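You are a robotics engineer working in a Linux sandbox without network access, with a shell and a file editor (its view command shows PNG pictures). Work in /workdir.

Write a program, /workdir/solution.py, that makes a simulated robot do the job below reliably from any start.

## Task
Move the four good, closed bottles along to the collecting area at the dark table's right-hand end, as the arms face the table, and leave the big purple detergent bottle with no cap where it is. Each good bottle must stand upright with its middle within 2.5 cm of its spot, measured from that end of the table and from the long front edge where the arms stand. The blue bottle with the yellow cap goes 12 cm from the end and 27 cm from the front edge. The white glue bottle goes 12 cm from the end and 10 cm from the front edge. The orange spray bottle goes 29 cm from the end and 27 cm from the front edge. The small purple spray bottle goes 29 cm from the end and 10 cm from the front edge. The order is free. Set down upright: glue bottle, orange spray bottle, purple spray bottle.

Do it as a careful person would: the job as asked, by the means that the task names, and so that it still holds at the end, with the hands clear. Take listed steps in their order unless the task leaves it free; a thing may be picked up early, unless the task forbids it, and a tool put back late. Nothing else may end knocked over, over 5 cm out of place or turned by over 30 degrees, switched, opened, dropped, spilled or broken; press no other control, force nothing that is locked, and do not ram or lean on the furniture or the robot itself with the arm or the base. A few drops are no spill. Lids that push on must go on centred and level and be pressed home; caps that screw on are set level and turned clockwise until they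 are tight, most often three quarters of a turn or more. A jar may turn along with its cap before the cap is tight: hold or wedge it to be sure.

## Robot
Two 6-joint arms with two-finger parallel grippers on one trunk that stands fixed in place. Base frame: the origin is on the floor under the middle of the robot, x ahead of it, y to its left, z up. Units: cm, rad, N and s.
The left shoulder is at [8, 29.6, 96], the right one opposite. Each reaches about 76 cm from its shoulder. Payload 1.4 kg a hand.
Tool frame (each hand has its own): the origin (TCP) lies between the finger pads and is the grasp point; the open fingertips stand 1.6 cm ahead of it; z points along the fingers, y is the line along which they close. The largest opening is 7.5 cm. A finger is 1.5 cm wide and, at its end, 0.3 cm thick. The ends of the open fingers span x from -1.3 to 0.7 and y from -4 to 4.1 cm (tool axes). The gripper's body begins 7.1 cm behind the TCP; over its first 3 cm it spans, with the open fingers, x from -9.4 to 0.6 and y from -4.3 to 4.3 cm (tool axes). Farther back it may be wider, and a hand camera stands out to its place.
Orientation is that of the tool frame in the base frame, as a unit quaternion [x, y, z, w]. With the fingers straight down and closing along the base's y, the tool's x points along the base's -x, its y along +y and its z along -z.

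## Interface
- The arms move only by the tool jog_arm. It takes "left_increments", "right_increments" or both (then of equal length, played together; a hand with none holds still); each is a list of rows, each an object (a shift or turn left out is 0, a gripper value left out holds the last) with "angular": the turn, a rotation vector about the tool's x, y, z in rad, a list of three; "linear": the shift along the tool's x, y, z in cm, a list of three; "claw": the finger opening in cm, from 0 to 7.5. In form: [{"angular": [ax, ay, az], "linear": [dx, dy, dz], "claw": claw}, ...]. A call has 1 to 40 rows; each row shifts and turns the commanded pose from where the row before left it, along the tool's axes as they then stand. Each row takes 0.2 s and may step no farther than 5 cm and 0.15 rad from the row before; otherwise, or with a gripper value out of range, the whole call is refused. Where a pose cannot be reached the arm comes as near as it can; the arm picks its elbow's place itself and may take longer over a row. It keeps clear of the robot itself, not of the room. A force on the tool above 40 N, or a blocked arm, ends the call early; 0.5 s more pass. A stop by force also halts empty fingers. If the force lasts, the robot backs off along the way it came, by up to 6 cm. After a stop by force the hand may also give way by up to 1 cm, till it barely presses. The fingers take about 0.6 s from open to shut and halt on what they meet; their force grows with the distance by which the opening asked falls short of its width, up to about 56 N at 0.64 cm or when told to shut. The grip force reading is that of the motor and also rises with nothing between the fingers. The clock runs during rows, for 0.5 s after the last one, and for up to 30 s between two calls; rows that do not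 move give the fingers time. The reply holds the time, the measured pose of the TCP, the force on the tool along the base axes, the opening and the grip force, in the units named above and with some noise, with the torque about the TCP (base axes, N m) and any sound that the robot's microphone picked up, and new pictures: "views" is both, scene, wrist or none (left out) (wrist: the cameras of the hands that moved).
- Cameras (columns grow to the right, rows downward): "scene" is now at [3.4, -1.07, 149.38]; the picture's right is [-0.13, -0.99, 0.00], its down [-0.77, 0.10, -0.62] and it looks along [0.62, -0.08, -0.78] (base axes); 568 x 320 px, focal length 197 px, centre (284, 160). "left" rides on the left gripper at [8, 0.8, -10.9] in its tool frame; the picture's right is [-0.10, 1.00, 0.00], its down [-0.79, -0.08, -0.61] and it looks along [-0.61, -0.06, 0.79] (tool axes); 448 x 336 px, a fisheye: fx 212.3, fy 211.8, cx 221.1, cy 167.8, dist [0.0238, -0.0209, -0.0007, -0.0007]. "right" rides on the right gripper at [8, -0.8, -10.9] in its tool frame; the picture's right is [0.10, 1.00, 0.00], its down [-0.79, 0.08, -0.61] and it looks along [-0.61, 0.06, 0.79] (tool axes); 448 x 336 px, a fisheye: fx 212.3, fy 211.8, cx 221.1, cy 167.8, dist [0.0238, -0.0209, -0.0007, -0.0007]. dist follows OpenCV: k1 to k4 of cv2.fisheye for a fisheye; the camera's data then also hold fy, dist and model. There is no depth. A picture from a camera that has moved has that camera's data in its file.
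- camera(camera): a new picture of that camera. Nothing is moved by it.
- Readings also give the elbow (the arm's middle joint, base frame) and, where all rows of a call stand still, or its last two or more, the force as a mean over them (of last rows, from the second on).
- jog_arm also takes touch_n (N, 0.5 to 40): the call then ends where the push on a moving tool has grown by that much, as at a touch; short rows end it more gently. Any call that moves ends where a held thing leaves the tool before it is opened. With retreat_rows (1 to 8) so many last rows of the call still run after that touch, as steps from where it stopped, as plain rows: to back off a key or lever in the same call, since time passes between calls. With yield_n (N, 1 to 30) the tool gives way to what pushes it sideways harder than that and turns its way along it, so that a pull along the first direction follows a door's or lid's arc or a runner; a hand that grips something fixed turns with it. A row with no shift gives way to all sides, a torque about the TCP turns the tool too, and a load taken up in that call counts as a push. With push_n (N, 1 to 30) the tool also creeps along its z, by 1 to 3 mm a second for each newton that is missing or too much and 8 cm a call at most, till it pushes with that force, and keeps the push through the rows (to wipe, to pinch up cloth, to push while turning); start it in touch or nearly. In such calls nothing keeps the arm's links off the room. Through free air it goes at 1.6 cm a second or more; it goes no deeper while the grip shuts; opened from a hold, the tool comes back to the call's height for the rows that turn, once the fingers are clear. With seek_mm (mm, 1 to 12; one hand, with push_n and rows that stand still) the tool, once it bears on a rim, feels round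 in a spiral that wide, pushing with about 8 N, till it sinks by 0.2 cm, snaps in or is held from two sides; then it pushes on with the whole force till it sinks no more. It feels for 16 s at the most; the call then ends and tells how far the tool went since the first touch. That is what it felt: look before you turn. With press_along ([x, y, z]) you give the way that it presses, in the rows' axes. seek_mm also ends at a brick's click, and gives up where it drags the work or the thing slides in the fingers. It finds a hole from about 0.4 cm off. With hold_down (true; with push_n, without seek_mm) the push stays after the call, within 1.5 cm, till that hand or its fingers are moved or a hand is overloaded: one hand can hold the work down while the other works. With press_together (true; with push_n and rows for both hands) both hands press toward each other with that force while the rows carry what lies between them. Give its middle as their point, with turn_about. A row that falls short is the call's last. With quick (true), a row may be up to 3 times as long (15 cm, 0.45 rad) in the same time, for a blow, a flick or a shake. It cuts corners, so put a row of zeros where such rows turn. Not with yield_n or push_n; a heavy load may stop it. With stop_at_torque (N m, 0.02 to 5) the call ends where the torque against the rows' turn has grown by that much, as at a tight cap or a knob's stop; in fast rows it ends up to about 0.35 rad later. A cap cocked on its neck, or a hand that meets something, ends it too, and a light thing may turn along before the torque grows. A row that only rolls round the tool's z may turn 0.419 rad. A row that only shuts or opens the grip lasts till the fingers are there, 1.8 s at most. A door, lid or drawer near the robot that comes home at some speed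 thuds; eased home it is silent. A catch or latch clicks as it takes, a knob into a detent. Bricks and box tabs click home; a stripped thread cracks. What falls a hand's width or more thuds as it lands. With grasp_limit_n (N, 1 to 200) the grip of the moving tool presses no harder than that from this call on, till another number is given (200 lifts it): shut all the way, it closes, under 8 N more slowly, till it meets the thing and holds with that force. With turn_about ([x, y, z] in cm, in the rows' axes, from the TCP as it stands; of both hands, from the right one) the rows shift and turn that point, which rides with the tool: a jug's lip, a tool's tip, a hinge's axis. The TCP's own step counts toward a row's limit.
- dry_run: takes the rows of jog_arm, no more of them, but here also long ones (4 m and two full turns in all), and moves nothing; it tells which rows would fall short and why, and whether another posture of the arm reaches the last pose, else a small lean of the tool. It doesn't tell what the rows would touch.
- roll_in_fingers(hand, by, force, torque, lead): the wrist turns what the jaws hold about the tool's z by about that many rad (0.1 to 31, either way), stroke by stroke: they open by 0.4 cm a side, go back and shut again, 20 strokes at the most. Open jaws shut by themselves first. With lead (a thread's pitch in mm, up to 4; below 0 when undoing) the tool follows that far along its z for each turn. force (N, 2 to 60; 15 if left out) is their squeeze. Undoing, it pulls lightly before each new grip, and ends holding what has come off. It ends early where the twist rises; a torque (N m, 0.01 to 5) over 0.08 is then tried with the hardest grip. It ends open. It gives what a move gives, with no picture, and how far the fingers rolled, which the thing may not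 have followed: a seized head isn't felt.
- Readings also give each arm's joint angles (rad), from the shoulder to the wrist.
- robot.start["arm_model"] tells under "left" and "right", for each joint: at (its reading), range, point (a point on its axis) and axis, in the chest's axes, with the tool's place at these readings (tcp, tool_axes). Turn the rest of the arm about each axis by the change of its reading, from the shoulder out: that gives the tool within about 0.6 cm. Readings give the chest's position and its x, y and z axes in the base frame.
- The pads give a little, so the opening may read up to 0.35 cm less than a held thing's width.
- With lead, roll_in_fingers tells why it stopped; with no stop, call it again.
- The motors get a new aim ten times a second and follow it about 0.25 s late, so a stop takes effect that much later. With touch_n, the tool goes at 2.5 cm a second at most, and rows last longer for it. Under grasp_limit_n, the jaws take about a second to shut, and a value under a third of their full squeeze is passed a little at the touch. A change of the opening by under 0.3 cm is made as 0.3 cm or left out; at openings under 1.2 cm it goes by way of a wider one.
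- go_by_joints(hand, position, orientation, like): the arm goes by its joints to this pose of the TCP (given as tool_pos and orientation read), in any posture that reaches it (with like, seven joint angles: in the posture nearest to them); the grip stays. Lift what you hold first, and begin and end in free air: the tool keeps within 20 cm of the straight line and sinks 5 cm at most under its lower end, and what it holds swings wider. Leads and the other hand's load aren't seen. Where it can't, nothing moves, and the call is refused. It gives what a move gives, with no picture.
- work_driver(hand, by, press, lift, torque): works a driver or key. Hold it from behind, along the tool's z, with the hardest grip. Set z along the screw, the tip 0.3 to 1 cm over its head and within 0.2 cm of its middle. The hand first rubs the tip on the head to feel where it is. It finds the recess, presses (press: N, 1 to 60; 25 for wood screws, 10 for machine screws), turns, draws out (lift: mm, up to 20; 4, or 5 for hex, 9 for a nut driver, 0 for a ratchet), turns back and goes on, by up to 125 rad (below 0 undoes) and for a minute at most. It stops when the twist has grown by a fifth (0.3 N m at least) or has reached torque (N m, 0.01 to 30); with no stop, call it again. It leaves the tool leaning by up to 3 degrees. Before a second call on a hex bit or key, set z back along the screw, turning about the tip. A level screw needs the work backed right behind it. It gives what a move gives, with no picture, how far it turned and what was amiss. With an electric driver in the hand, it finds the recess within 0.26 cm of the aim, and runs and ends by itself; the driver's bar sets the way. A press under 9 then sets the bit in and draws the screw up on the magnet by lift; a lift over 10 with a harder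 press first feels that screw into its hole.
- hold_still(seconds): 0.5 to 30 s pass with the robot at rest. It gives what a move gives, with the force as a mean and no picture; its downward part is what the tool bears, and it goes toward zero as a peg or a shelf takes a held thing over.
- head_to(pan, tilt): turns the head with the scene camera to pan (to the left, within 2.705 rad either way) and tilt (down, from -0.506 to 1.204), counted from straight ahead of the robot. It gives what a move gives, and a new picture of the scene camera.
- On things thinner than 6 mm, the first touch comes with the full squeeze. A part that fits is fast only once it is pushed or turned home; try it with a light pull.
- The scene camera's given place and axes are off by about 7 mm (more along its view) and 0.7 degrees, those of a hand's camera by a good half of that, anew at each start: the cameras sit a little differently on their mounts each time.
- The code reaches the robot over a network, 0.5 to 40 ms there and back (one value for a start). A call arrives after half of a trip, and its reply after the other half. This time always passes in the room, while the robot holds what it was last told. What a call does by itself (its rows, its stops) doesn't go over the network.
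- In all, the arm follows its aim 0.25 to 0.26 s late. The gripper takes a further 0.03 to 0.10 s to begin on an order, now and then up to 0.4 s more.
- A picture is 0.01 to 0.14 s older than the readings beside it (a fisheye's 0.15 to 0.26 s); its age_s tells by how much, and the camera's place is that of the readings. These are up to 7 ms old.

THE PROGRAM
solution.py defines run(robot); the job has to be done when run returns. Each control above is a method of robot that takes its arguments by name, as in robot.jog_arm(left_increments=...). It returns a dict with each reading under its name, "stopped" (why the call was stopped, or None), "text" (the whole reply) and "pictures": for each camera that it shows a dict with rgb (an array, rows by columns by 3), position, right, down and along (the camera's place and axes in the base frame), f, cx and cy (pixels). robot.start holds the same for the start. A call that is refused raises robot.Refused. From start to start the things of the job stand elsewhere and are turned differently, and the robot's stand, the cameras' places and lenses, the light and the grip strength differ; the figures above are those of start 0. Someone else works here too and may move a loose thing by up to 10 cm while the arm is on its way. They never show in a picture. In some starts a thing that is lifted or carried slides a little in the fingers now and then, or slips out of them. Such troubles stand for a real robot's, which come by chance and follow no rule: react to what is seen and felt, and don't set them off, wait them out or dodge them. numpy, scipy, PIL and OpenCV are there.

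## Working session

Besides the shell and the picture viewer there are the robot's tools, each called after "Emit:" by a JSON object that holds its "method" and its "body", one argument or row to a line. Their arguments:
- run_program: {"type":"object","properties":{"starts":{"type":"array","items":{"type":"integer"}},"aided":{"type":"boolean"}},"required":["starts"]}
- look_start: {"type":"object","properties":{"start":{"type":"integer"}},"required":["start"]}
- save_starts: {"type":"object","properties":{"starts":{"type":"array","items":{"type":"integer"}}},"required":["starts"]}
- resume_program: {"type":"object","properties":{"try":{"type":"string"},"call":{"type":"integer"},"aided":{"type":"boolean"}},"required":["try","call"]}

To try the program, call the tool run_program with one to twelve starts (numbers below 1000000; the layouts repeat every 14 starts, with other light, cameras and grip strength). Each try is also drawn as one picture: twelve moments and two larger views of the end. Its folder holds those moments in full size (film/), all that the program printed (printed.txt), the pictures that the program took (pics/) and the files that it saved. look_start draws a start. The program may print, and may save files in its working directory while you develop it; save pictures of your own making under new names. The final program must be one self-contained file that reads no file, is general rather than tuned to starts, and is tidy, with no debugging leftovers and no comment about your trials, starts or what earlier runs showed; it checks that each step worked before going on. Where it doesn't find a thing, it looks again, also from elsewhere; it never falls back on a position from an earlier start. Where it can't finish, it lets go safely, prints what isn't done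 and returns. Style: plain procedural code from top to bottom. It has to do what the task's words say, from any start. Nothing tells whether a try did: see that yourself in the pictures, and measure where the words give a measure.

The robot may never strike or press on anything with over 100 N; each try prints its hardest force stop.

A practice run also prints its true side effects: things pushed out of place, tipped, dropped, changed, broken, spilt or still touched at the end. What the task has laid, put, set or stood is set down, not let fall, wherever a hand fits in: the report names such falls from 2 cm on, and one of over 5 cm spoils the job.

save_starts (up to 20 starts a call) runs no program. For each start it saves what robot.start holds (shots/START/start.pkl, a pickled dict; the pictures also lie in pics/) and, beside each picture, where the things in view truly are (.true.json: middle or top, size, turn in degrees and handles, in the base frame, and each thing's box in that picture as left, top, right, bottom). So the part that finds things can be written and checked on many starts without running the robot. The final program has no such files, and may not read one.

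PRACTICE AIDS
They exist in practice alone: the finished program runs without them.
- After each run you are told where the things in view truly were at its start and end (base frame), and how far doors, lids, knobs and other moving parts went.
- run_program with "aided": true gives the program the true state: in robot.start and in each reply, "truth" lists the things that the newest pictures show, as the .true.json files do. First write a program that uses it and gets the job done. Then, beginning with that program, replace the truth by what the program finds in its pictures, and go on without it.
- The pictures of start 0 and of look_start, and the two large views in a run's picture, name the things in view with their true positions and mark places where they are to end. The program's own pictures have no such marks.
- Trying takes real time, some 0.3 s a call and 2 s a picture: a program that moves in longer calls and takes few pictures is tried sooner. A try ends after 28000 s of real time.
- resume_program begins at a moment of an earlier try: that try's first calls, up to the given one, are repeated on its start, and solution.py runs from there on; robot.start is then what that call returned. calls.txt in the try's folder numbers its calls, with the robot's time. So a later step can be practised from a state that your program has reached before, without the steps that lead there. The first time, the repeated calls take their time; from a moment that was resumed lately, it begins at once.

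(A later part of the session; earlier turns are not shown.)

```bash
cd /workdir && ls . dev runs shots && cat dev/kin.py dev/shapes.py
```

```text
.:
dev
pics
runs
shots
solution.py
start0
tab.py

dev:
base.py
cam.py
e1.py
e2.py
e3.py
kin.py
lib.py
mont.py
move.py
plan.py
refine.py
shapes.py
simplan.py
vision.py

runs:
002_start1
003_start13
004_start13
005_start2
006_start1

shots:
0
1
10
11
12
13
14
15
16
17
18
2
3
4
5
6
7
8
9
"""Moves the four closed bottles to their spots at the right-hand end of the dark table."""
import cv2
import numpy as np
from scipy.ndimage import map_coordinates, maximum_filter
from scipy.spatial import cKDTree
from scipy.spatial.transform import Rotation

# Lengths are in cm, angles in rad, forces in N. A hand pose is (x, y, z, heading, pitch): the
# fingers point along the heading, pitched down by the pitch, and close along a level line.

UP = np.array([0.0, 0.0, 1.0])
DEG = np.pi / 180
TABLE_Z = 80.0
OPEN = 7.5

ARM_BASE = {"left": np.array([6.0, 30.0, 96.0]), "right": np.array([6.0, -30.0, 96.0])}
SHOULDER_OUT, UPPER_ARM, FOREARM, WRIST_LINK, HAND_LENGTH, HAND_CRANK = 2.0, 26.4, 25.22, 7.38, 16.68, 4.33
JOINT_LOW = np.array([-1.5, -0.9, 0.36, -1.22, -1.42, -1.9])
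JOINT_HIGH = np.array([1.5, 1.9, 2.68, 1.70, 1.42, 1.9])
JOINT_STIFFNESS = np.array([8000.0, 8000.0, 8000.0, 1000.0, 1000.0, 1000.0])  # N cm / rad
PARK = {"left": np.array([23.0, 51.0, 104.0, 50 * DEG, 55 * DEG]),
        "right": np.array([26.0, -44.0, 104.0, -35 * DEG, 55 * DEG])}


# ---------------------------------------------------------------- arm geometry

def wrap(angle, period=2 * np.pi):
    return (angle + period / 2) % period - period / 2


def dot(a, b):
    return np.sum(a * b, axis=-1)


def level(heading):
    """The level unit vector with this heading."""
    return np.stack([np.cos(heading), np.sin(heading), np.zeros_like(heading)], axis=-1)


def tool_axes(poses):
    """The tool's x, y and z (as columns) for hand poses."""
    heading, pitch = poses[..., 3], poses[..., 4, None]
    z = np.cos(pitch) * level(heading) - np.sin(pitch) * UP
    y = level(heading + np.pi / 2)
    return np.stack([np.cross(y, z), y, z], axis=-1)


def joints_for(hand, tcp, axes):
    """Turn, shoulder, elbow and wrist pitch, yaw and roll; the elbow is 0 for a place out of reach."""
    x, z = axes[..., 0], axes[..., 2]
    wrist = tcp - HAND_LENGTH * z - HAND_CRANK * x - ARM_BASE[hand]
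    turn = np.arctan2(wrist[:, 1], wrist[:, 0])
    out, side = level(turn), level(turn + np.pi / 2)
    lean = np.arctan2(dot(z, out), z[:, 2]) % (2 * np.pi)
    far = dot(wrist, out) - SHOULDER_OUT - WRIST_LINK * np.sin(lean)
    high = wrist[:, 2] - WRIST_LINK * np.cos(lean)
    elbow = np.arccos(np.clip((far ** 2 + high ** 2 - UPPER_ARM ** 2 - FOREARM ** 2) / (2 * UPPER_ARM * FOREARM), -1, 1))
    shoulder = np.arctan2(far, high) - np.arctan2(FOREARM * np.sin(elbow), UPPER_ARM + FOREARM * np.cos(elbow))
    unrolled = np.cos(lean)[:, None] * out - np.sin(lean)[:, None] * UP
    roll = np.arctan2(dot(np.cross(unrolled, x), z), dot(unrolled, x))
    return np.stack([turn, shoulder, elbow, lean - shoulder - elbow, np.arcsin(np.clip(dot(z, side), -1, 1)), roll], axis=1)


def arm_chain(hand, joints):
    """A point on each joint, the joints' axes, the TCP and the tool's axes."""
    out, side = level(joints[:, 0]), level(joints[:, 0] + np.pi / 2)
    leans = np.cumsum(joints[:, 1:4], axis=1).T[..., None]
    links = np.sin(leans) * out + np.cos(leans) * UP
    shoulder = ARM_BASE[hand] + SHOULDER_OUT * out
    elbow = shoulder + UPPER_ARM * links[0]
    pitch = elbow + FOREARM * links[1]
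    wrist = pitch + WRIST_LINK * links[2]
    yaw, roll = joints[:, 4, None], joints[:, 5, None]
    z = np.cos(yaw) * links[2] + np.sin(yaw) * side
    unrolled = np.cross(side, links[2])
    x = np.cos(roll) * unrolled + np.sin(roll) * np.cross(z, unrolled)
    points = np.stack([shoulder - SHOULDER_OUT * out, shoulder, elbow, pitch, wrist, wrist], axis=1)
    hinges = np.stack([np.broadcast_to(UP, z.shape), side, side, side, -unrolled, z], axis=1)
    return points, hinges, wrist + HAND_LENGTH * z + HAND_CRANK * x, np.stack([x, np.cross(z, x), z], axis=-1)


def pose_joints(hand, poses):
    return joints_for(hand, poses[:, :3], tool_axes(poses))


def give_under(hand, joints, load):
    """How far the soft joints have to be commanded past their places to bear a weight at the TCP."""
    points, hinges, tcp, _ = arm_chain(hand, joints)
    return dot(hinges, np.cross(tcp[:, None] - points, UP)) * np.reshape(load, (-1, 1)) / JOINT_STIFFNESS


# ---------------------------------------------------------------- the bottles
# A bottle's own frame: z up its neck from its foot, x along its wide side (to a sprayer's nozzle).
# Its place on the table is (x, y, yaw) of that frame. Its shape is a list of (colour, rings).

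def oval(power):
    """Points round a unit outline that is the more square the higher the power."""
    angle = np.linspace(0, 2 * np.pi, 24, endpoint=False)
    return [np.sign(v) * np.abs(v) ** (2 / power) for v in (np.cos(angle), np.sin(angle))]


def stack(*rows, shift=0.0):
    """Level rings from rows of (height, half width, half thickness, squareness)."""
    return np.array([np.stack([shift + a * oval(n)[0], b * oval(n)[1], np.full(24, z)], axis=1) for z, a, b, n in rows])


def bar(*rows):
    """Upright rings along x from rows of (x, bottom, top, half thickness)."""
    u, v = oval(6)
    return np.array([np.stack([np.full(24, x), b * u, (low + high + (high - low) * v) / 2], axis=1) for x, low, high, b in rows])


def sprayer(colour):
    return [(colour, stack((0.1, 4.1, 2.4, 2.6), (1, 4.3, 2.6, 2.6), (7, 4.3, 2.6, 2.6), (9, 3.8, 2.4, 2.4), (11, 2.9, 2.0, 2.2),
                           (13, 1.9, 1.6, 2), (14.5, 1.4, 1.35, 2), (16.3, 1.35, 1.35, 2))),
            ("orange", stack((16.3, 1.65, 1.65, 2), (18.2, 1.65, 1.65, 2))),
            ("orange", stack((18.2, 1.1, 1.1, 2), (19.2, 1.1, 1.1, 2))),
            ("white", bar((-3.6, 18.3, 20.0, 1.4), (-3.0, 18.3, 21.8, 1.4), (-1.8, 18.9, 22.5, 1.4), (1.0, 19.5, 22.5, 1.4),
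                          (4.4, 20.1, 22.5, 1.4))),
            ("orange", bar((4.4, 20.4, 22.1, 0.85), (5.65, 20.4, 22.1, 0.85)))]


SHAPES = {
    "blue bottle": [
        ("blue", stack((0.1, 5.2, 3.0, 2.8), (1, 5.6, 3.3, 2.8), (5, 5.6, 3.3, 2.8), (9, 5.1, 3.1, 2.8), (15, 5.6, 3.3, 2.8),
                       (17, 5.4, 3.2, 2.6), (18.5, 4.7, 3.0, 2.4), (20.5, 3.3, 2.6, 2.2), (22, 2.3, 2.2, 2), (23, 2.2, 2.2, 2))),
        ("yellow", stack((23, 2.5, 2.5, 2), (26.6, 2.5, 2.5, 2)))],
    "glue bottle": [
        ("white", stack((0.1, 3.1, 1.9, 3), (0.8, 3.3, 2.1, 3), (8.5, 3.3, 2.1, 3), (10, 2.9, 1.95, 2.8), (11.5, 2.1, 1.6, 2.4),
                        (13.1, 1.2, 1.2, 2))),
        ("purple", stack((13.1, 1.45, 1.45, 2), (14.8, 1.45, 1.45, 2))),
        ("purple", stack((14.8, 0.7, 0.7, 2), (17.5, 0.25, 0.25, 2)))],
    "orange sprayer": sprayer("orange"),
    "purple sprayer": sprayer("purple"),
    "detergent": [
        ("purple", stack((0.1, 8.0, 4.4, 4), (1, 8.25, 4.6, 4), (12.5, 8.25, 4.6, 4))),
        ("purple", stack((12.5, 5.4, 4.6, 4), (20.5, 5.4, 4.6, 4), (23, 3.6, 3.2, 2.5), shift=2.6)),
        ("purple", stack((23, 2.7, 2.7, 2), (25.5, 2.6, 2.6, 2), shift=0.8)),
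        ("purple", stack((12.5, 1.2, 1.2, 2), (22, 1.2, 1.2, 2), shift=-6.7))],
}

# spot: from the table's end and from its front edge. grip: height and width of what the fingers take.
# middle: how far the middle lies from the neck. flat: the grip is on flat sides, else on a round cap.
JOBS = {
    "blue bottle": {"spot": (12, 27), "grip": (24.7, 5.0), "middle": 0.0, "flat": False, "weight": 10.0, "pitch": 35},
    "orange sprayer": {"spot": (29, 27), "grip": (20.7, 2.8), "middle": 0.65, "flat": True, "weight": 3.0, "pitch": 55},
    "glue bottle": {"spot": (12, 10), "grip": (14.2, 2.9), "middle": 0.0, "flat": False, "weight": 2.5, "pitch": 30},
    "purple sprayer": {"spot": (29, 10), "grip": (20.7, 2.8), "middle": 0.65, "flat": True, "weight": 3.0, "pitch": 55},
}


def placed(points, x, y, yaw, z=TABLE_Z):
    """Points of a bottle's own frame in the base frame; the places may be arrays."""
    c, s = np.cos(yaw), np.sin(yaw)
    u, v, w = points[..., 0], points[..., 1], points[..., 2]
    return np.stack(np.broadcast_arrays(x + c * u - s * v, y + s * u + c * v, z + w), axis=-1)


def skin(name, gap):
    """Points on a bottle's surface, about this far apart."""
    points = np.vstack([np.linspace(a, b, 2 + int(np.abs(b - a).max() / 0.5)).reshape(-1, 3)
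                        for _, rings in SHAPES[name] for a, b in zip(rings, rings[1:])])
    return points[np.unique(np.round(points / gap), axis=0, return_index=True)[1]]


SKIN = {name: skin(name, 1.0) for name in SHAPES}
HULL = {name: skin(name, 5.0) for name in JOBS}


def middle_of(name, place):
    return place[:2] + JOBS[name]["middle"] * level(place[2])[:2]
```

```bash
cd /workdir && cat dev/vision.py dev/move.py
```

```text
# ---------------------------------------------------------------- seeing

# Hue and half its range in degrees, and the least saturation.
HUES = {"yellow": (47, 10, 0.5), "orange": (24, 14, 0.55), "blue": (217, 14, 0.55), "purple": (278, 24, 0.35)}
COLOURS = list(HUES) + ["white"]


def ramp(value, low, high):
    return np.clip((value - low) / (high - low), 0, 1)


def view_of(picture):
    """A picture with, for each pixel, how much it is of each bottle colour, and its tones for finding edges."""
    rgb = cv2.GaussianBlur(picture["rgb"].astype(np.float32) / 255, (0, 0), 0.6)
    hue, saturation, value = cv2.split(cv2.cvtColor(rgb, cv2.COLOR_RGB2HSV))
    maps = [ramp(np.abs(wrap(hue - middle, 360)), 1.4 * half, 0.8 * half) * ramp(saturation, least - 0.12, least + 0.08)
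            * ramp(value, 0.05, 0.12) for middle, half, least in HUES.values()]
    maps.append(ramp(saturation, 0.4, 0.25) * ramp(value, 0.2, 0.4))
    logs = np.log(rgb + 0.06)
    light = logs.mean(axis=2, keepdims=True)
    return {**picture, "maps": np.array(maps), "tones": np.moveaxis(0.6 * light + 1.5 * (logs - light), 2, 0)}


def project(view, points):
    """Pixel columns and rows of points in the base frame."""
    x, y, z = np.moveaxis((points - view["position"]) @ np.array([view["right"], view["down"], view["along"]]).T, -1, 0)
    scale = 1 / np.maximum(z, 1e-3)
    if "dist" in view:
        radius = np.hypot(x, y) + 1e-9
        angle = np.minimum(np.arctan2(radius, z), 1.5)
        scale = angle * np.polyval([*view["dist"][::-1], 1.0], angle ** 2) / radius
    return np.stack([view["cx"] + view["f"] * x * scale, view["cy"] + view.get("fy", view["f"]) * y * scale], axis=-1)


def sample(image, pixels):
    return map_coordinates(image, [pixels[..., 1], pixels[..., 0]], order=1, mode="nearest")


def colour_at(view, colours, pixels):
    """How much each pixel is of the colour (an index into COLOURS) given for it."""
    return map_coordinates(view["maps"], np.broadcast_arrays(colours, pixels[..., 1], pixels[..., 0]), order=1)


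def outline(view, name, origin, axes):
    """The visible borders of a bottle's parts: points in its own frame, outward normals in the picture, colours."""
    slabs = [(COLOURS.index(colour), np.vstack(pair)) for colour, rings in SHAPES[name] for pair in zip(rings, rings[1:])]
    eye = (view["position"] - origin) @ axes
    slabs.sort(key=lambda slab: -np.linalg.norm((slab[1].mean(axis=0) - eye) * [1, 1, 4]))
    height, width = view["rgb"].shape[:2]
    labels = np.full((height, width), -1, np.int8)
    found = []
    for colour, corners in slabs:
        pixels = np.clip(project(view, origin + corners @ axes.T), -2000, 2000)
        first = cv2.convexHull(pixels.astype(np.float32), returnPoints=False)[:, 0]
        cv2.fillConvexPoly(labels, np.round(16 * pixels[first]).astype(np.int32), colour, shift=4)
        second = np.roll(first, -1)
        edges = pixels[second] - pixels[first]
        lengths = np.linalg.norm(edges, axis=1) + 1e-9
        walk = np.interp(np.arange(0, lengths.sum(), 3.0 if "dist" in view else 1.5), np.r_[0, lengths.cumsum()], np.arange(len(first) + 1))
        edge, share = walk.astype(int), (walk % 1)[:, None]
        found.append(np.column_stack([(1 - share) * corners[first[edge]] + share * corners[second[edge]],
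                                      (edges[:, ::-1] * [1, -1] / lengths[:, None])[edge], np.full(len(edge), colour)]))
    found = np.vstack(found)
    pixels = project(view, origin + found[:, :3] @ axes.T)
    inner, outer = (map_coordinates(labels, (pixels + side * found[:, 3:5]).T[::-1], order=0, cval=-2) for side in (-1.2, 1.6))
    found = found[(inner == found[:, 5]) & (outer != inner) & (outer != -2)]
    return found[:, :3], found[:, 3:5], found[:, 5].astype(int)


def edge_strength(view, pixels, normals, colours, offsets):
    """For each border point and each offset along its normal: how much a border of its colour shows there."""
    spots = pixels[:, None] + offsets[:, None] * normals[:, None]
    step = normals[:, None]
    contrast = np.linalg.norm([sample(tone, spots + 0.9 * step) - sample(tone, spots - 0.9 * step) for tone in view["tones"]], axis=0)
    inside = colour_at(view, colours[:, None], spots - 1.7 * step)
    outside = colour_at(view, colours[:, None], spots + 2.0 * step) * np.where(colours == COLOURS.index("white"), 0.3, 0.7)[:, None]
    return contrast / (contrast + 0.3), inside * (1 - outside)


def fit_outline(view, name, origin, axes, spread, reaches):
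    """Shifts and turns a bottle until its outline lies on the picture's edges, searching so many pixels each round.

    spread is how far it may be from the guess, along and about the base axes, turned about the place of the grip.
    Gives its origin, its axes and the share of the outline that was found."""
    pivot = np.array([0, 0, JOBS[name]["grip"][0] if "dist" in view else 0.0])
    total, match = np.zeros(6), 0.0
    for reach in reaches:
        points, normals, colours = outline(view, name, origin, axes)
        if len(points) < 12:
            return origin, axes, 0.0
        centre, arms = origin + axes @ pivot, (points - pivot) @ axes.T
        pixels = project(view, centre + arms)
        offsets = np.arange(-reach, reach + 0.01, 0.25 if reach < 4 else 0.5)
        contrast, belongs = edge_strength(view, pixels, normals, colours, offsets)
        peaks = (contrast >= np.roll(contrast, 1, axis=1)) & (contrast >= np.roll(contrast, -1, axis=1))
        peaks[:, [0, -1]] = False
        strength = peaks * contrast * belongs
        best = (strength * (1 - 0.5 * (offsets / reach) ** 2)).argmax(axis=1)
        gaps, weights = offsets[best], ramp(strength[np.arange(len(best)), best], 0.08, 0.35)
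        moves = [*np.eye(3), *(np.cross(axis, arms) for axis in np.eye(3))]
        slopes = np.stack([dot(project(view, centre + arms + 0.01 * move) - pixels, normals) / 0.01 for move in moves], axis=1)
        change = np.zeros(6)
        for _ in range(5):
            trust = weights / (1 + ((gaps - slopes @ change) / (0.3 + 0.25 * reach)) ** 2) ** 2
            change = np.linalg.solve((slopes.T * trust) @ slopes / 6 + np.diag(spread ** -2.0), (slopes.T * trust) @ gaps / 6 - total / spread ** 2)
        total += change
        axes = Rotation.from_rotvec(change[3:]).as_matrix() @ axes
        origin = centre + change[:3] - axes @ pivot
        hits = weights * (np.abs(gaps - slopes @ change) < (2.0 if "dist" in view else 1.0))
        match = (hits.mean() + np.mean([hits[colours == colour].mean() for colour in set(colours)])) / 2
    return origin, axes, match


def upright(place):
    """Origin and axes of a bottle that stands at (x, y, yaw)."""
    return np.array([place[0], place[1], TABLE_Z]), Rotation.from_rotvec(place[2] * UP).as_matrix()


def place_of(origin, axes):
    return np.array([origin[0], origin[1], np.arctan2(axes[1, 0], axes[0, 0])])


def best_shift(view, name, origin, axes, shifts):
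    """Of these shifts of a bottle, the one with the most of its colours just inside its outline and not outside."""
    points, normals, colours = outline(view, name, origin, axes)
    if len(points) < 12:
        return np.zeros(3)
    some = slice(None, None, 1 + len(points) // 90)
    points, normals, colours = points[some], normals[some], colours[some]
    pixels = project(view, origin + points @ axes.T + shifts[:, None])
    gap = (3.0 if "dist" in view else 1.5) * normals
    gain = colour_at(view, colours, pixels - gap) - np.where(colours == COLOURS.index("white"), 0.3, 0.8) * colour_at(view, colours, pixels + gap)
    return shifts[(gain @ (np.bincount(colours)[colours] ** -0.7)).argmax()]


def grid(*ranges):
    return np.stack(np.meshgrid(*ranges, indexing="ij"), axis=-1).reshape(-1, len(ranges))


STANDING = np.array([5, 5, 0.01, 0.001, 0.001, 1.0])
# Heights on the side that faces the head camera at which each colour of a bottle is sure to show: (height, radius).
MARKS = {
    "blue bottle": {"yellow": [(24.5, 2.0), (26.6, 0)], "blue": [(16.5, 3.2), (19, 2.8), (21, 2.4)]},
    "glue bottle": {"purple": [(14.2, 1.2), (15.3, 0.3)], "white": [(9.5, 2.0), (11, 1.7), (12, 1.4)]},
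    "orange sprayer": {"white": [(21.5, 0.8), (22.5, 0)], "orange": [(8, 2.5), (11, 2.0), (13.5, 1.5), (17, 1.6)]},
    "purple sprayer": {"white": [(21.5, 0.8), (22.5, 0)], "orange": [(17, 1.6)], "purple": [(8, 2.5), (11, 2.0), (13.5, 1.5)]},
    "detergent": {"purple": [(12, 4.5), (15, 4.5), (18, 4.5), (21, 4.5), (24, 2.5), (26, 1.0), (26.5, -2.0)]},
}


def candidates(view, name, count):
    """Places on the table where the colours of a bottle show at their heights, best first."""
    xs, ys = np.arange(30, 95, 0.5), np.arange(-52, 80, 0.5)
    spots = grid(xs, ys, [TABLE_Z])
    facing = level(np.arctan2(*(view["position"] - spots).T[1::-1]))
    score = 1.0
    for colour, marks in MARKS[name].items():
        score = score * np.mean([sample(view["maps"][COLOURS.index(colour)], project(view, spots + height * UP + radius * facing))
                                 for height, radius in marks], axis=0)
    score = cv2.GaussianBlur(score.reshape(len(xs), len(ys)), (0, 0), 4.0 if name == "detergent" else 1.5)
    peaks = np.flatnonzero((score == maximum_filter(score, 9)) & (score > max(0.03, 0.2 * score.max())))
    return spots[peaks[np.argsort(-score.flat[peaks])][:count], :2]


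def find_standing(view, name):
    """A bottle's place on the table in the head camera's picture, and how well its outline matches there."""
    trials = []
    near = np.arange(-2, 2.1, 0.5) * (2 if name == "detergent" else 1)
    for xy in candidates(view, name, 3):
        for yaw in np.arange(0, 180 if name in ("blue bottle", "glue bottle") else 360, 30) * DEG:
            origin, axes = upright([*xy, yaw])
            origin = origin + best_shift(view, name, origin, axes, grid(near, near, [0]))
            trials.append(fit_outline(view, name, origin, axes, STANDING, (3, 2)))
    trials = [fit_outline(view, name, origin, axes, STANDING, (2.5, 2, 1.5, 1.5)) for origin, axes, _ in sorted(trials, key=lambda t: -t[2])[:4]]
    origin, axes, match = max(trials, key=lambda trial: trial[2], default=(*upright([0, 0, 0]), 0.0))
    return place_of(origin, axes), match


def find_ahead(view, name, origin, axes, within):
    """A bottle's origin and axes in a hand camera's picture, searched within so many cm of a guess, and the match."""
    ahead = origin + JOBS[name]["grip"][0] * UP - view["position"]
    ahead /= np.linalg.norm(ahead)
    side = level(np.arctan2(ahead[1], ahead[0]) + np.pi / 2)
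    across = np.linspace(-within, within, 21)
    shifts = grid(np.linspace(-within, within, 7), across, across[4:-4]) @ np.array([ahead, side, np.cross(ahead, side)])
    origin = origin + best_shift(view, name, origin, axes, shifts)
    return fit_outline(view, name, origin, axes, np.array([3, 3, 3, 0.07, 0.07, 0.3]), (9, 7, 5, 4, 3, 3))


# ---------------------------------------------------------------- moving a hand

def tool_place(reading, hand):
    return np.array(reading[hand + "_tool_pos"]), Rotation.from_quat(reading[hand + "_orientation"]).as_matrix()


def hand_pose(reading, hand):
    tcp, axes = tool_place(reading, hand)
    heading = np.arctan2(-axes[0, 1], axes[1, 1])
    return np.r_[tcp, heading, np.arctan2(-axes[2, 2], axes[:, 2] @ level(heading))]


def arm_state(reading, hand):
    """What is kept of an arm: the pose it is to hold, the weight it bears, a trim of its joints, its last command."""
    return {"pose": hand_pose(reading, hand), "load": 0.0, "trim": np.zeros(6), "command": tool_place(reading, hand)}


def drive(rig, hand, ways, step=3.0, load=None, trim=None):
    """Moves a hand through way points, by at most step cm a row, easing in and out. True if it went all the way."""
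    arm = rig[hand]
    ways = np.vstack([arm["pose"], ways])
    load = arm["load"] if load is None else load
    trim = arm["trim"] if trim is None else trim
    along = np.r_[0, np.cumsum(np.linalg.norm(np.diff(ways, axis=0) * [1, 1, 1, 35, 35], axis=1) + 1e-6)]
    length = along[-1] + abs(load - arm["load"]) + 35 * np.abs(trim - arm["trim"]).max()
    share = (1 - np.cos(np.linspace(0, np.pi, int(length * np.pi / 2 / step) + 3)[1:])) / 2
    poses = np.stack([np.interp(share * along[-1], along, column) for column in ways.T], axis=1)
    joints = pose_joints(hand, poses)
    joints += give_under(hand, joints, arm["load"] + share * (load - arm["load"])) + arm["trim"] + np.outer(share, trim - arm["trim"])
    rows = []
    for tcp, axes in zip(*arm_chain(hand, joints)[2:]):
        shift = (tcp - arm["command"][0]) @ arm["command"][1]
        turn = Rotation.from_matrix(arm["command"][1].T @ axes).as_rotvec()
        parts = 1 + int(max(np.linalg.norm(shift) / 4.9, np.linalg.norm(turn) / 0.145))
        rows += [{"linear": Rotation.from_rotvec(-turn * k / parts).apply(shift / parts).tolist(), "angular": (turn / parts).tolist()}
                 for k in range(parts)]
        arm["command"] = (tcp, axes)
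    arm.update(pose=ways[-1], load=load, trim=trim)
    for first in range(0, len(rows), 40):
        rig["now"] = rig["robot"].jog_arm(**{hand + "_increments": rows[first:first + 40]})
        if rig["now"]["stopped"] or "short" in rig["now"]["text"]:
            rig[hand] = arm_state(rig["now"], hand)
            return False
    return True


def settle(rig, hand, within=0.3):
    """Trims the joints' commands until the hand reads as near its pose as their friction lets it."""
    for _ in range(2):
        arm, (tcp, axes) = rig[hand], tool_place(rig["now"], hand)
        if np.linalg.norm(tcp - arm["pose"][:3]) < within:
            return
        miss = pose_joints(hand, arm["pose"][None])[0] - joints_for(hand, tcp[None], axes[None])[0]
        drive(rig, hand, arm["pose"], trim=np.clip(arm["trim"] + 0.8 * miss, -0.15, 0.15))


def set_fingers(rig, hand, opening):
    rig["now"] = rig["robot"].jog_arm(**{hand + "_increments": [{"claw": opening}, {}, {}]}, grasp_limit_n=40)
    return rig["now"][hand + "_width"]
```

```bash
cd /workdir && cat dev/plan.py dev/e3.py dev/lib.py dev/simplan.py
```

```text
# ---------------------------------------------------------------- planning

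# Balls (x, y, z, radius) that cover the hand, in tool axes: the fingers, the body and the camera's stalk.
HAND_BALLS = np.array([
    (-0.3, 4.0, 0.6, 1.2), (-0.3, -4.0, 0.6, 1.2), (-1.3, 4.4, -2.4, 2.0), (-1.3, -4.4, -2.4, 2.0),
    (-1.5, 4.6, -5.8, 2.4), (-1.5, -4.6, -5.8, 2.4), (-6.5, 4.2, -7.0, 2.8), (-6.5, -4.2, -7.0, 2.8),
    (-4.3, 0, -11, 3.4), (-4.3, 0, -15, 3.2), (-4.3, 0, -19, 3.4), (-10, 0, -17, 4.0),
    (1, 0, -12, 1.2), (4.5, 0, -12, 1.2), (8.3, 0, -11.8, 2.4)])
STAND_OFF = 11.0
LIFT = 1.4


def obstacles(world, but=None):
    points = [placed(SKIN[name], *place) for name, place in world.items() if name != but]
    return cKDTree(np.vstack(points + [np.zeros((1, 3))]))


def strain(hand, poses, tree, held=None):
    """A cost for each pose, for being near a joint's limit or near an obstacle; over 1000 it is impossible.

    held is (name, the bottle's yaw less the hand's heading) for a bottle in the hand."""
    shape, poses = poses.shape[:-1], poses.reshape(-1, 5)
    joints = pose_joints(hand, poses)
    points, _, tcp, axes = arm_chain(hand, joints)
    both = np.stack([joints, joints + give_under(hand, joints, 1.15 * JOBS[held[0]]["weight"] if held else 0.0)])
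    slack = np.minimum(both - JOINT_LOW, JOINT_HIGH - both).min(axis=(0, 2))
    forearm = np.linspace(points[:, 2], points[:, 3], 5, axis=1)
    centres = np.concatenate([poses[:, None, :3] + HAND_BALLS[:, :3] @ axes.transpose(0, 2, 1), forearm], axis=1)
    radii = np.r_[HAND_BALLS[:, 3], 6.0, np.full(4, 4.3)]
    room = (centres[..., 2] - radii).min(axis=1) - TABLE_Z + 1
    if held:
        x, y, z, heading = poses.T[:4, :, None]
        centres = np.concatenate([centres, placed(HULL[held[0]], x, y, heading + held[1], z - JOBS[held[0]]["grip"][0])], axis=1)
        radii = np.r_[radii, np.full(len(HULL[held[0]]), 0.7)]
    room = np.minimum(room, (tree.query(centres, distance_upper_bound=11.0)[0] - radii).min(axis=1))
    cost = np.clip(5 - room, 0, None) ** 2 + 60 * np.clip(0.3 - slack, 0, None) ** 2
    return (cost + 1000 * ((room < 0.5) | (slack < 0))).reshape(shape)


def route(hand, start, end, tree, held=None):
    """Four way points from start to end and their cost. A held bottle stays level and low all the way."""
    rng = np.random.default_rng(0)
    spread = np.array([9, 9, 0, 0.35, 0] if held else [9, 9, 7, 0.35, 0.25])
    best = np.linspace(start, end, 4)
    for scale in (1.0, 1.0, 0.6, 0.35):
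        ways = np.repeat(best[None], 50, axis=0)
        ways[1:, 1:3] += scale * spread * (0.8 * rng.normal(size=(49, 1, 5)) + 0.6 * rng.normal(size=(49, 2, 5)))
        costs = strain(hand, np.linspace(ways[:, :-1], ways[:, 1:], 12, axis=2), tree, held).reshape(len(ways), -1)
        length = np.linalg.norm(np.diff(ways, axis=1) * [1, 1, 1, 15, 15], axis=2).sum(axis=1)
        costs = costs.max(axis=1) + 2 * costs.mean(axis=1) + 0.04 * length
        best = ways[costs.argmin()]
    return best, costs.min()


def backed_off(poses, distance):
    """Poses moved back along the way by which the hand comes to a bottle and leaves it."""
    slope = np.maximum(poses[..., 4, None], 20 * DEG)
    back = np.sin(slope) * UP - np.cos(slope) * level(poses[..., 3])
    return poses + distance * np.concatenate([back, np.zeros_like(back[..., :2])], axis=-1)


def grips_at(name, xy, hand):
    """All the hand's poses worth trying on a bottle that stands there: pitches by headings."""
    job = JOBS[name]
    towards = np.arctan2(*(xy - ARM_BASE[hand][:2])[::-1])
    pitch, heading = np.meshgrid(np.arange(0, job["pitch"] + 1, 5) * DEG, towards + np.arange(-100, 101, 5) * DEG, indexing="ij")
    return np.stack(np.broadcast_arrays(xy[0], xy[1], TABLE_Z + job["grip"][0], heading, pitch), axis=-1), heading - towards


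def access_cost(hand, grips, tree, held):
    """The cost of coming to these grips with open fingers, and of holding the bottle there."""
    coming = strain(hand, np.stack([backed_off(grips, d) for d in np.linspace(0, STAND_OFF, 5)]), tree).max(axis=0)
    return np.maximum(coming, strain(hand, grips + [0, 0, LIFT, 0, 0], tree, held))


def grip_choices(world, name, hand, xy):
    """The best pairs of poses to take a bottle and to stand it at xy: (cost, pick, put, held), cheapest first."""
    job, place, tree = JOBS[name], world[name], obstacles(world, name)
    picks, swing = grips_at(name, place[:2], hand)
    pick_cost = 0.5 * swing ** 2 + 2 * (picks[..., 4] - job["pitch"] * DEG / 2) ** 2
    if job["flat"]:
        skew = np.abs(wrap(picks[..., 3] - place[2]))
        skew = np.minimum(skew, 2.5 * (np.pi - skew) + 15 * DEG)
        pick_cost = pick_cost + (skew / (8 * DEG)) ** 2 + 1000 * (skew > 36 * DEG)
    pick_cost = pick_cost + access_cost(hand, picks, tree, None)
    puts, swing = grips_at(name, xy, hand)
    choices = []
    for row, column in enumerate(pick_cost.argmin(axis=1)):
        if pick_cost[row, column] < 1000:
            pick = picks[row, column]
            turn = wrap(place[2] - pick[3])
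            held = (name, turn - wrap(turn, np.pi) if job["flat"] else turn)
            puts[row, :, :2] -= job["middle"] * level(puts[row, :, 3] + held[1])[:, :2]
            put_cost = swing[row] ** 2 + access_cost(hand, puts[row], tree, held)
            choices.append((pick_cost[row, column] + put_cost.min(), pick, puts[row, put_cost.argmin()], held))
    return sorted((choice for choice in choices if choice[0] < 1000), key=lambda choice: choice[0])


def moved(world, name, put, held):
    return {**world, name: np.array([put[0], put[1], put[3] + held[1]])}


def plan_carry(world, name, hand, xy):
    """The whole way of one hand that takes a bottle to xy, or None."""
    for cost, pick, put, held in grip_choices(world, name, hand, xy)[:3]:
        lift = [0, 0, LIFT, 0, 0]
        carry, carry_cost = route(hand, pick + lift, put + lift, obstacles(world, name), held)
        come, come_cost = route(hand, PARK[hand], backed_off(pick, STAND_OFF), obstacles(world))
        leave_cost = route(hand, backed_off(put, STAND_OFF), PARK[hand], obstacles(moved(world, name, put, held)))[1]
        if max(carry_cost, come_cost, leave_cost) < 1000:
            return {"name": name, "hand": hand, "xy": xy, "pick": pick, "put": put, "held": held, "come": come,
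                    "cost": cost + 0.3 * (carry_cost + come_cost + leave_cost)}
    return None


def cheapest(plans):
    return min((plan for plan in plans if plan), key=lambda plan: plan["cost"], default=None)


def plan_relay(world, name, goals):
    """The first of two carries, for a bottle that no hand can take to its spot in one."""
    front = min(goal[0] for goal in goals.values())
    edge = max(goal[1] for goal in goals.values())
    options = []
    for xy in (np.array([front + dx, edge + dy]) for dx in (0, 8) for dy in (0, 10, 20)):
        for hand, other in (("left", "right"), ("right", "left")):
            for cost, _, put, held in grip_choices(world, name, hand, xy)[:1]:
                onward = grip_choices(moved(world, name, put, held), name, other, goals[name])
                if onward:
                    options.append((cost + onward[0][0], onward[0][0], hand, xy))
    for _, onward, hand, xy in sorted(options, key=lambda option: option[0])[:4]:
        plan = plan_carry(world, name, hand, xy)
        if plan:
            return {**plan, "cost": plan["cost"] + onward + 6}
    return None


def plan_next(world, names, goals):
    """The next carry: of the first of these bottles that is easy to move, else the least hard one."""
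    plans = []
    for name in names:
        plan = cheapest(plan_carry(world, name, hand, goals[name]) for hand in ARM_BASE)
        if plan is None or plan["cost"] > 20:
            plan = cheapest([plan, plan_relay(world, name, goals)])
        if plan and plan["cost"] <= 20:
            return plan
        plans.append(plan)
    return cheapest(plans)

import pickle
np.set_printoptions(precision=2,suppress=True,linewidth=170)
NM={'fabric softener':'blue bottle','glue bottle':'glue bottle','stain spray bottle':'orange sprayer','linen spray bottle':'purple sprayer','laundry detergent':'detergent'}
LOG=[]; TR={}; TW={}
def note(r):
    for t in r.get('truth',[]):
        if t['name'] in NM:
            n=NM[t['name']]; yaw=wrap(t['yaw']*DEG+np.pi); m=JOBS.get(n,{}).get('middle',0)
            TW[n]=np.array([t['centre'][0]-m*np.cos(yaw),t['centre'][1]-m*np.sin(yaw),yaw]); TR[n]=t
        if t['name']=='table right end': TR['corner']=np.array(t['top'][:2])-[19.5,19]
def pic(rig,c,tag,name=None):
    g=rig['robot'].camera(camera=c); note(g); LOG.append((tag,name,c,{**rig['now'],**g},dict(TR)))
def rep(rig,h,tag,name=None):
    e=hand_pose(rig['now'],h)-rig[h]['pose']; t=TR.get(name)
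    print(f"{tag:8s} t{rig['now']['t']:.0f} err{e[:3]} {np.round(e[3:]/DEG,1)} load {rig[h]['load']:.1f} w{rig['now'][h+'_width']}",
      '' if not t else f"| {t['centre']} yaw {t['yaw']} tilt {t['tilt']} foot {t['foot_top_z'][0]}",rig['now']['stopped'] or '')
def carry(rig,plan):
    h,n=plan['hand'],plan['name']; job=JOBS[n]
    print('PLAN',n,h,plan['pick']/[1,1,1,DEG,DEG],plan['put']/[1,1,1,DEG,DEG],round(plan['cost']))
    if not drive(rig,h,plan['come'],4): print('SHORT',rig['now']['text'])
    pick=plan['pick'].copy()
    for d in (STAND_OFF,6,2.5,0):
        pick[:2]=TW[n][:2]
        drive(rig,h,backed_off(pick,d),2); settle(rig,h); pic(rig,h,f'd{d}',n)
        if d==STAND_OFF: pic(rig,'scene','standoff',n)
        if np.linalg.norm(TW[n][:2]-pick[:2])>1:
            print('MOVED',TW[n]); drive(rig,h,route(h,rig[h]['pose'],PARK[h],obstacles(TW))[0],4,trim=np.zeros(6)); return
    rep(rig,h,'at',n)
    set_fingers(rig,h,0); pic(rig,h,'closed',n); rep(rig,h,'closed',n)
    z0=hand_pose(rig['now'],h)[2]; up=pick.copy(); up[2]=z0+LIFT
    drive(rig,h,up,1,load=.8*job['weight'])
    def height(tol):
        for i in range(6):
            dz=rig[h]['pose'][2]-hand_pose(rig['now'],h)[2]
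            if abs(dz)<tol: break
            drive(rig,h,rig[h]['pose'],1,load=rig[h]['load']+np.clip(dz,-1,1)); 
    rep(rig,h,'lift'); height(.3); pic(rig,h,'held',n); rep(rig,h,'held',n)
    put=plan['put'].copy(); put[2]=up[2]
    ways=route(h,up,put,obstacles(TW,n),plan['held'])[0]
    for w in ways[1:]:
        if not drive(rig,h,w,2): print('SHORT',rig['now']['text'])
        pic(rig,h,'carry',n); rep(rig,h,'carry',n); height(.5)
    settle(rig,h,.5); pic(rig,'scene','over',n); rep(rig,h,'over',n)
    put[2]=z0
    drive(rig,h,put,.5); drive(rig,h,put,1,load=0); pic(rig,'scene','down',n); rep(rig,h,'down',n)
    set_fingers(rig,h,OPEN); pic(rig,h,'open',n); rep(rig,h,'open',n)
    drive(rig,h,backed_off(put,STAND_OFF),2); pic(rig,h,'off',n)
    drive(rig,h,route(h,rig[h]['pose'],PARK[h],obstacles(TW))[0],4,trim=np.zeros(6))
def run(robot):
    rig={'robot':robot,'now':robot.start,**{h:arm_state(robot.start,h) for h in ARM_BASE}}; note(robot.start)
    for h in ARM_BASE:
        p=rig[h]['pose']
        drive(rig,h,[[23,p[1],p[2]+1,0,p[4]],[23,p[1],104,0,70*DEG],PARK[h]])
    rig['now']=robot.head_to(pan=.1,tilt=.8)
    try:
        for it in range(9):
            pic(rig,'scene','survey')
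            goals={n:TR['corner']+j['spot'][::-1] for n,j in JOBS.items()}
            names=[n for n in JOBS if np.linalg.norm(middle_of(n,TW[n])-goals[n])>2.5]
            if not names or any(TR[n]['tilt']>20 for n in JOBS): break
            p=plan_next(TW,names,goals)
            if not p: print('STUCK'); break
            carry(rig,p)
        print({n:np.round(middle_of(n,TW[n])-goals[n],1).tolist() for n in JOBS})
    finally: pickle.dump(LOG,open('log.pkl','wb'))
    if TEST:
        r=robot.jog_arm(left_increments=[{'linear':[-4,0,0]}]*14); print(r['stopped'],[l for l in r['text'].split('\n') if 'right' not in l])
        r=robot.jog_arm(left_increments=[{}]); print(r['stopped'],r['left_tool_pos'],r['left_orientation'])
        r=robot.jog_arm(left_increments=[{'linear':[4,0,0]}]); print(r['stopped'],r['left_tool_pos'],r['left_orientation'])
TEST=True
import pickle,time,sys,json,glob
exec(''.join(open(f'/workdir/dev/{n}.py').read() for n in ('kin','shapes','vision','plan','move')))
np.set_printoptions(precision=2,suppress=True,linewidth=170)
def true_place(n,t):
    yaw=wrap(t['yaw']*DEG+np.pi); m=JOBS.get(n,{}).get('middle',0)
    return np.array([t['centre'][0]-m*np.cos(yaw),t['centre'][1]-m*np.sin(yaw),yaw])
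def draw(view,fits,box=None,s=3,text=''):
    im=cv2.resize((255*(view['rgb']/255)**.7).astype(np.uint8)[...,::-1],None,fx=s,fy=s,interpolation=cv2.INTER_CUBIC)
    for n,o,a in fits:
        p,nr,c=outline(view,n,o,a)
        for u in project(view,o+p@a.T): cv2.circle(im,tuple(np.round((u+.5)*s-.5).astype(int).tolist()),1 if s>3 else 0,(0,255,0),-1)
    if box is not None: im=im[int(box[1]*s):int(box[3]*s),int(box[0]*s):int(box[2]*s)].copy()
    if 'dist' in view: im=cv2.rotate(im,cv2.ROTATE_180)
    cv2.putText(im,text,(3,14),0,.5,(0,0,255),1)
    return im
def tile(ims,cols,out='/workdir/pics/m.png'):
    H=max(i.shape[0] for i in ims);W=max(i.shape[1] for i in ims)
    M=np.zeros(((len(ims)+cols-1)//cols*H,cols*W,3),np.uint8)
    for k,i in enumerate(ims): M[k//cols*H:k//cols*H+i.shape[0],k%cols*W:k%cols*W+i.shape[1]]=i
    cv2.imwrite(out,M)
import json,time,sys
exec(''.join(open(f'dev/{n}.py').read() for n in ('kin','shapes','plan')))
np.set_printoptions(precision=1,suppress=True,linewidth=170)
NM={'fabric softener':'blue bottle','glue bottle':'glue bottle','stain spray bottle':'orange sprayer','linen spray bottle':'purple sprayer','laundry detergent':'detergent'}
def layout(s):
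    w={}
    for c in ['scene','left','right']:
        for t in json.load(open(f'shots/{s}/pics/000_{c}.true.json'))['things']:
            if t['name'] in NM:
                n=NM[t['name']]; yaw=wrap(t['yaw']*DEG+np.pi); m=JOBS.get(n,{}).get('middle',0)
                w[n]=np.array([t['centre'][0]-m*np.cos(yaw),t['centre'][1]-m*np.sin(yaw),yaw])
            if t['name']=='table right end': corner=np.array(t['top'][:2])-[19.5,19]
    return w,{n:corner+j['spot'][::-1] for n,j in JOBS.items()}
if __name__=='__main__':
  print({k:len(v) for k,v in HULL.items()})
  for s in map(int,sys.argv[1:]):
    w,goals=layout(s); t0=time.time(); out=[]
    for it in range(9):
        names=[n for n in JOBS if np.linalg.norm(middle_of(n,w[n])-goals[n])>1]
        if not names: break
        p=plan_next(w,names,goals)
        if not p: out.append('STUCK'); break
        out.append(f"{p['name'][:4]}/{p['hand'][0]} p{p['pick'][4]/DEG:.0f} h{p['pick'][3]/DEG:.0f}>{p['put'][3]/DEG:.0f}"+('' if p['xy'] is goals[p['name']] else f"@{p['xy']}")+f" c{p['cost']:.0f}")
        w=moved(w,p['name'],p['put'],p['held'])
    print(s,' | '.join(out),f'{time.time()-t0:.0f}s',flush=True)
```

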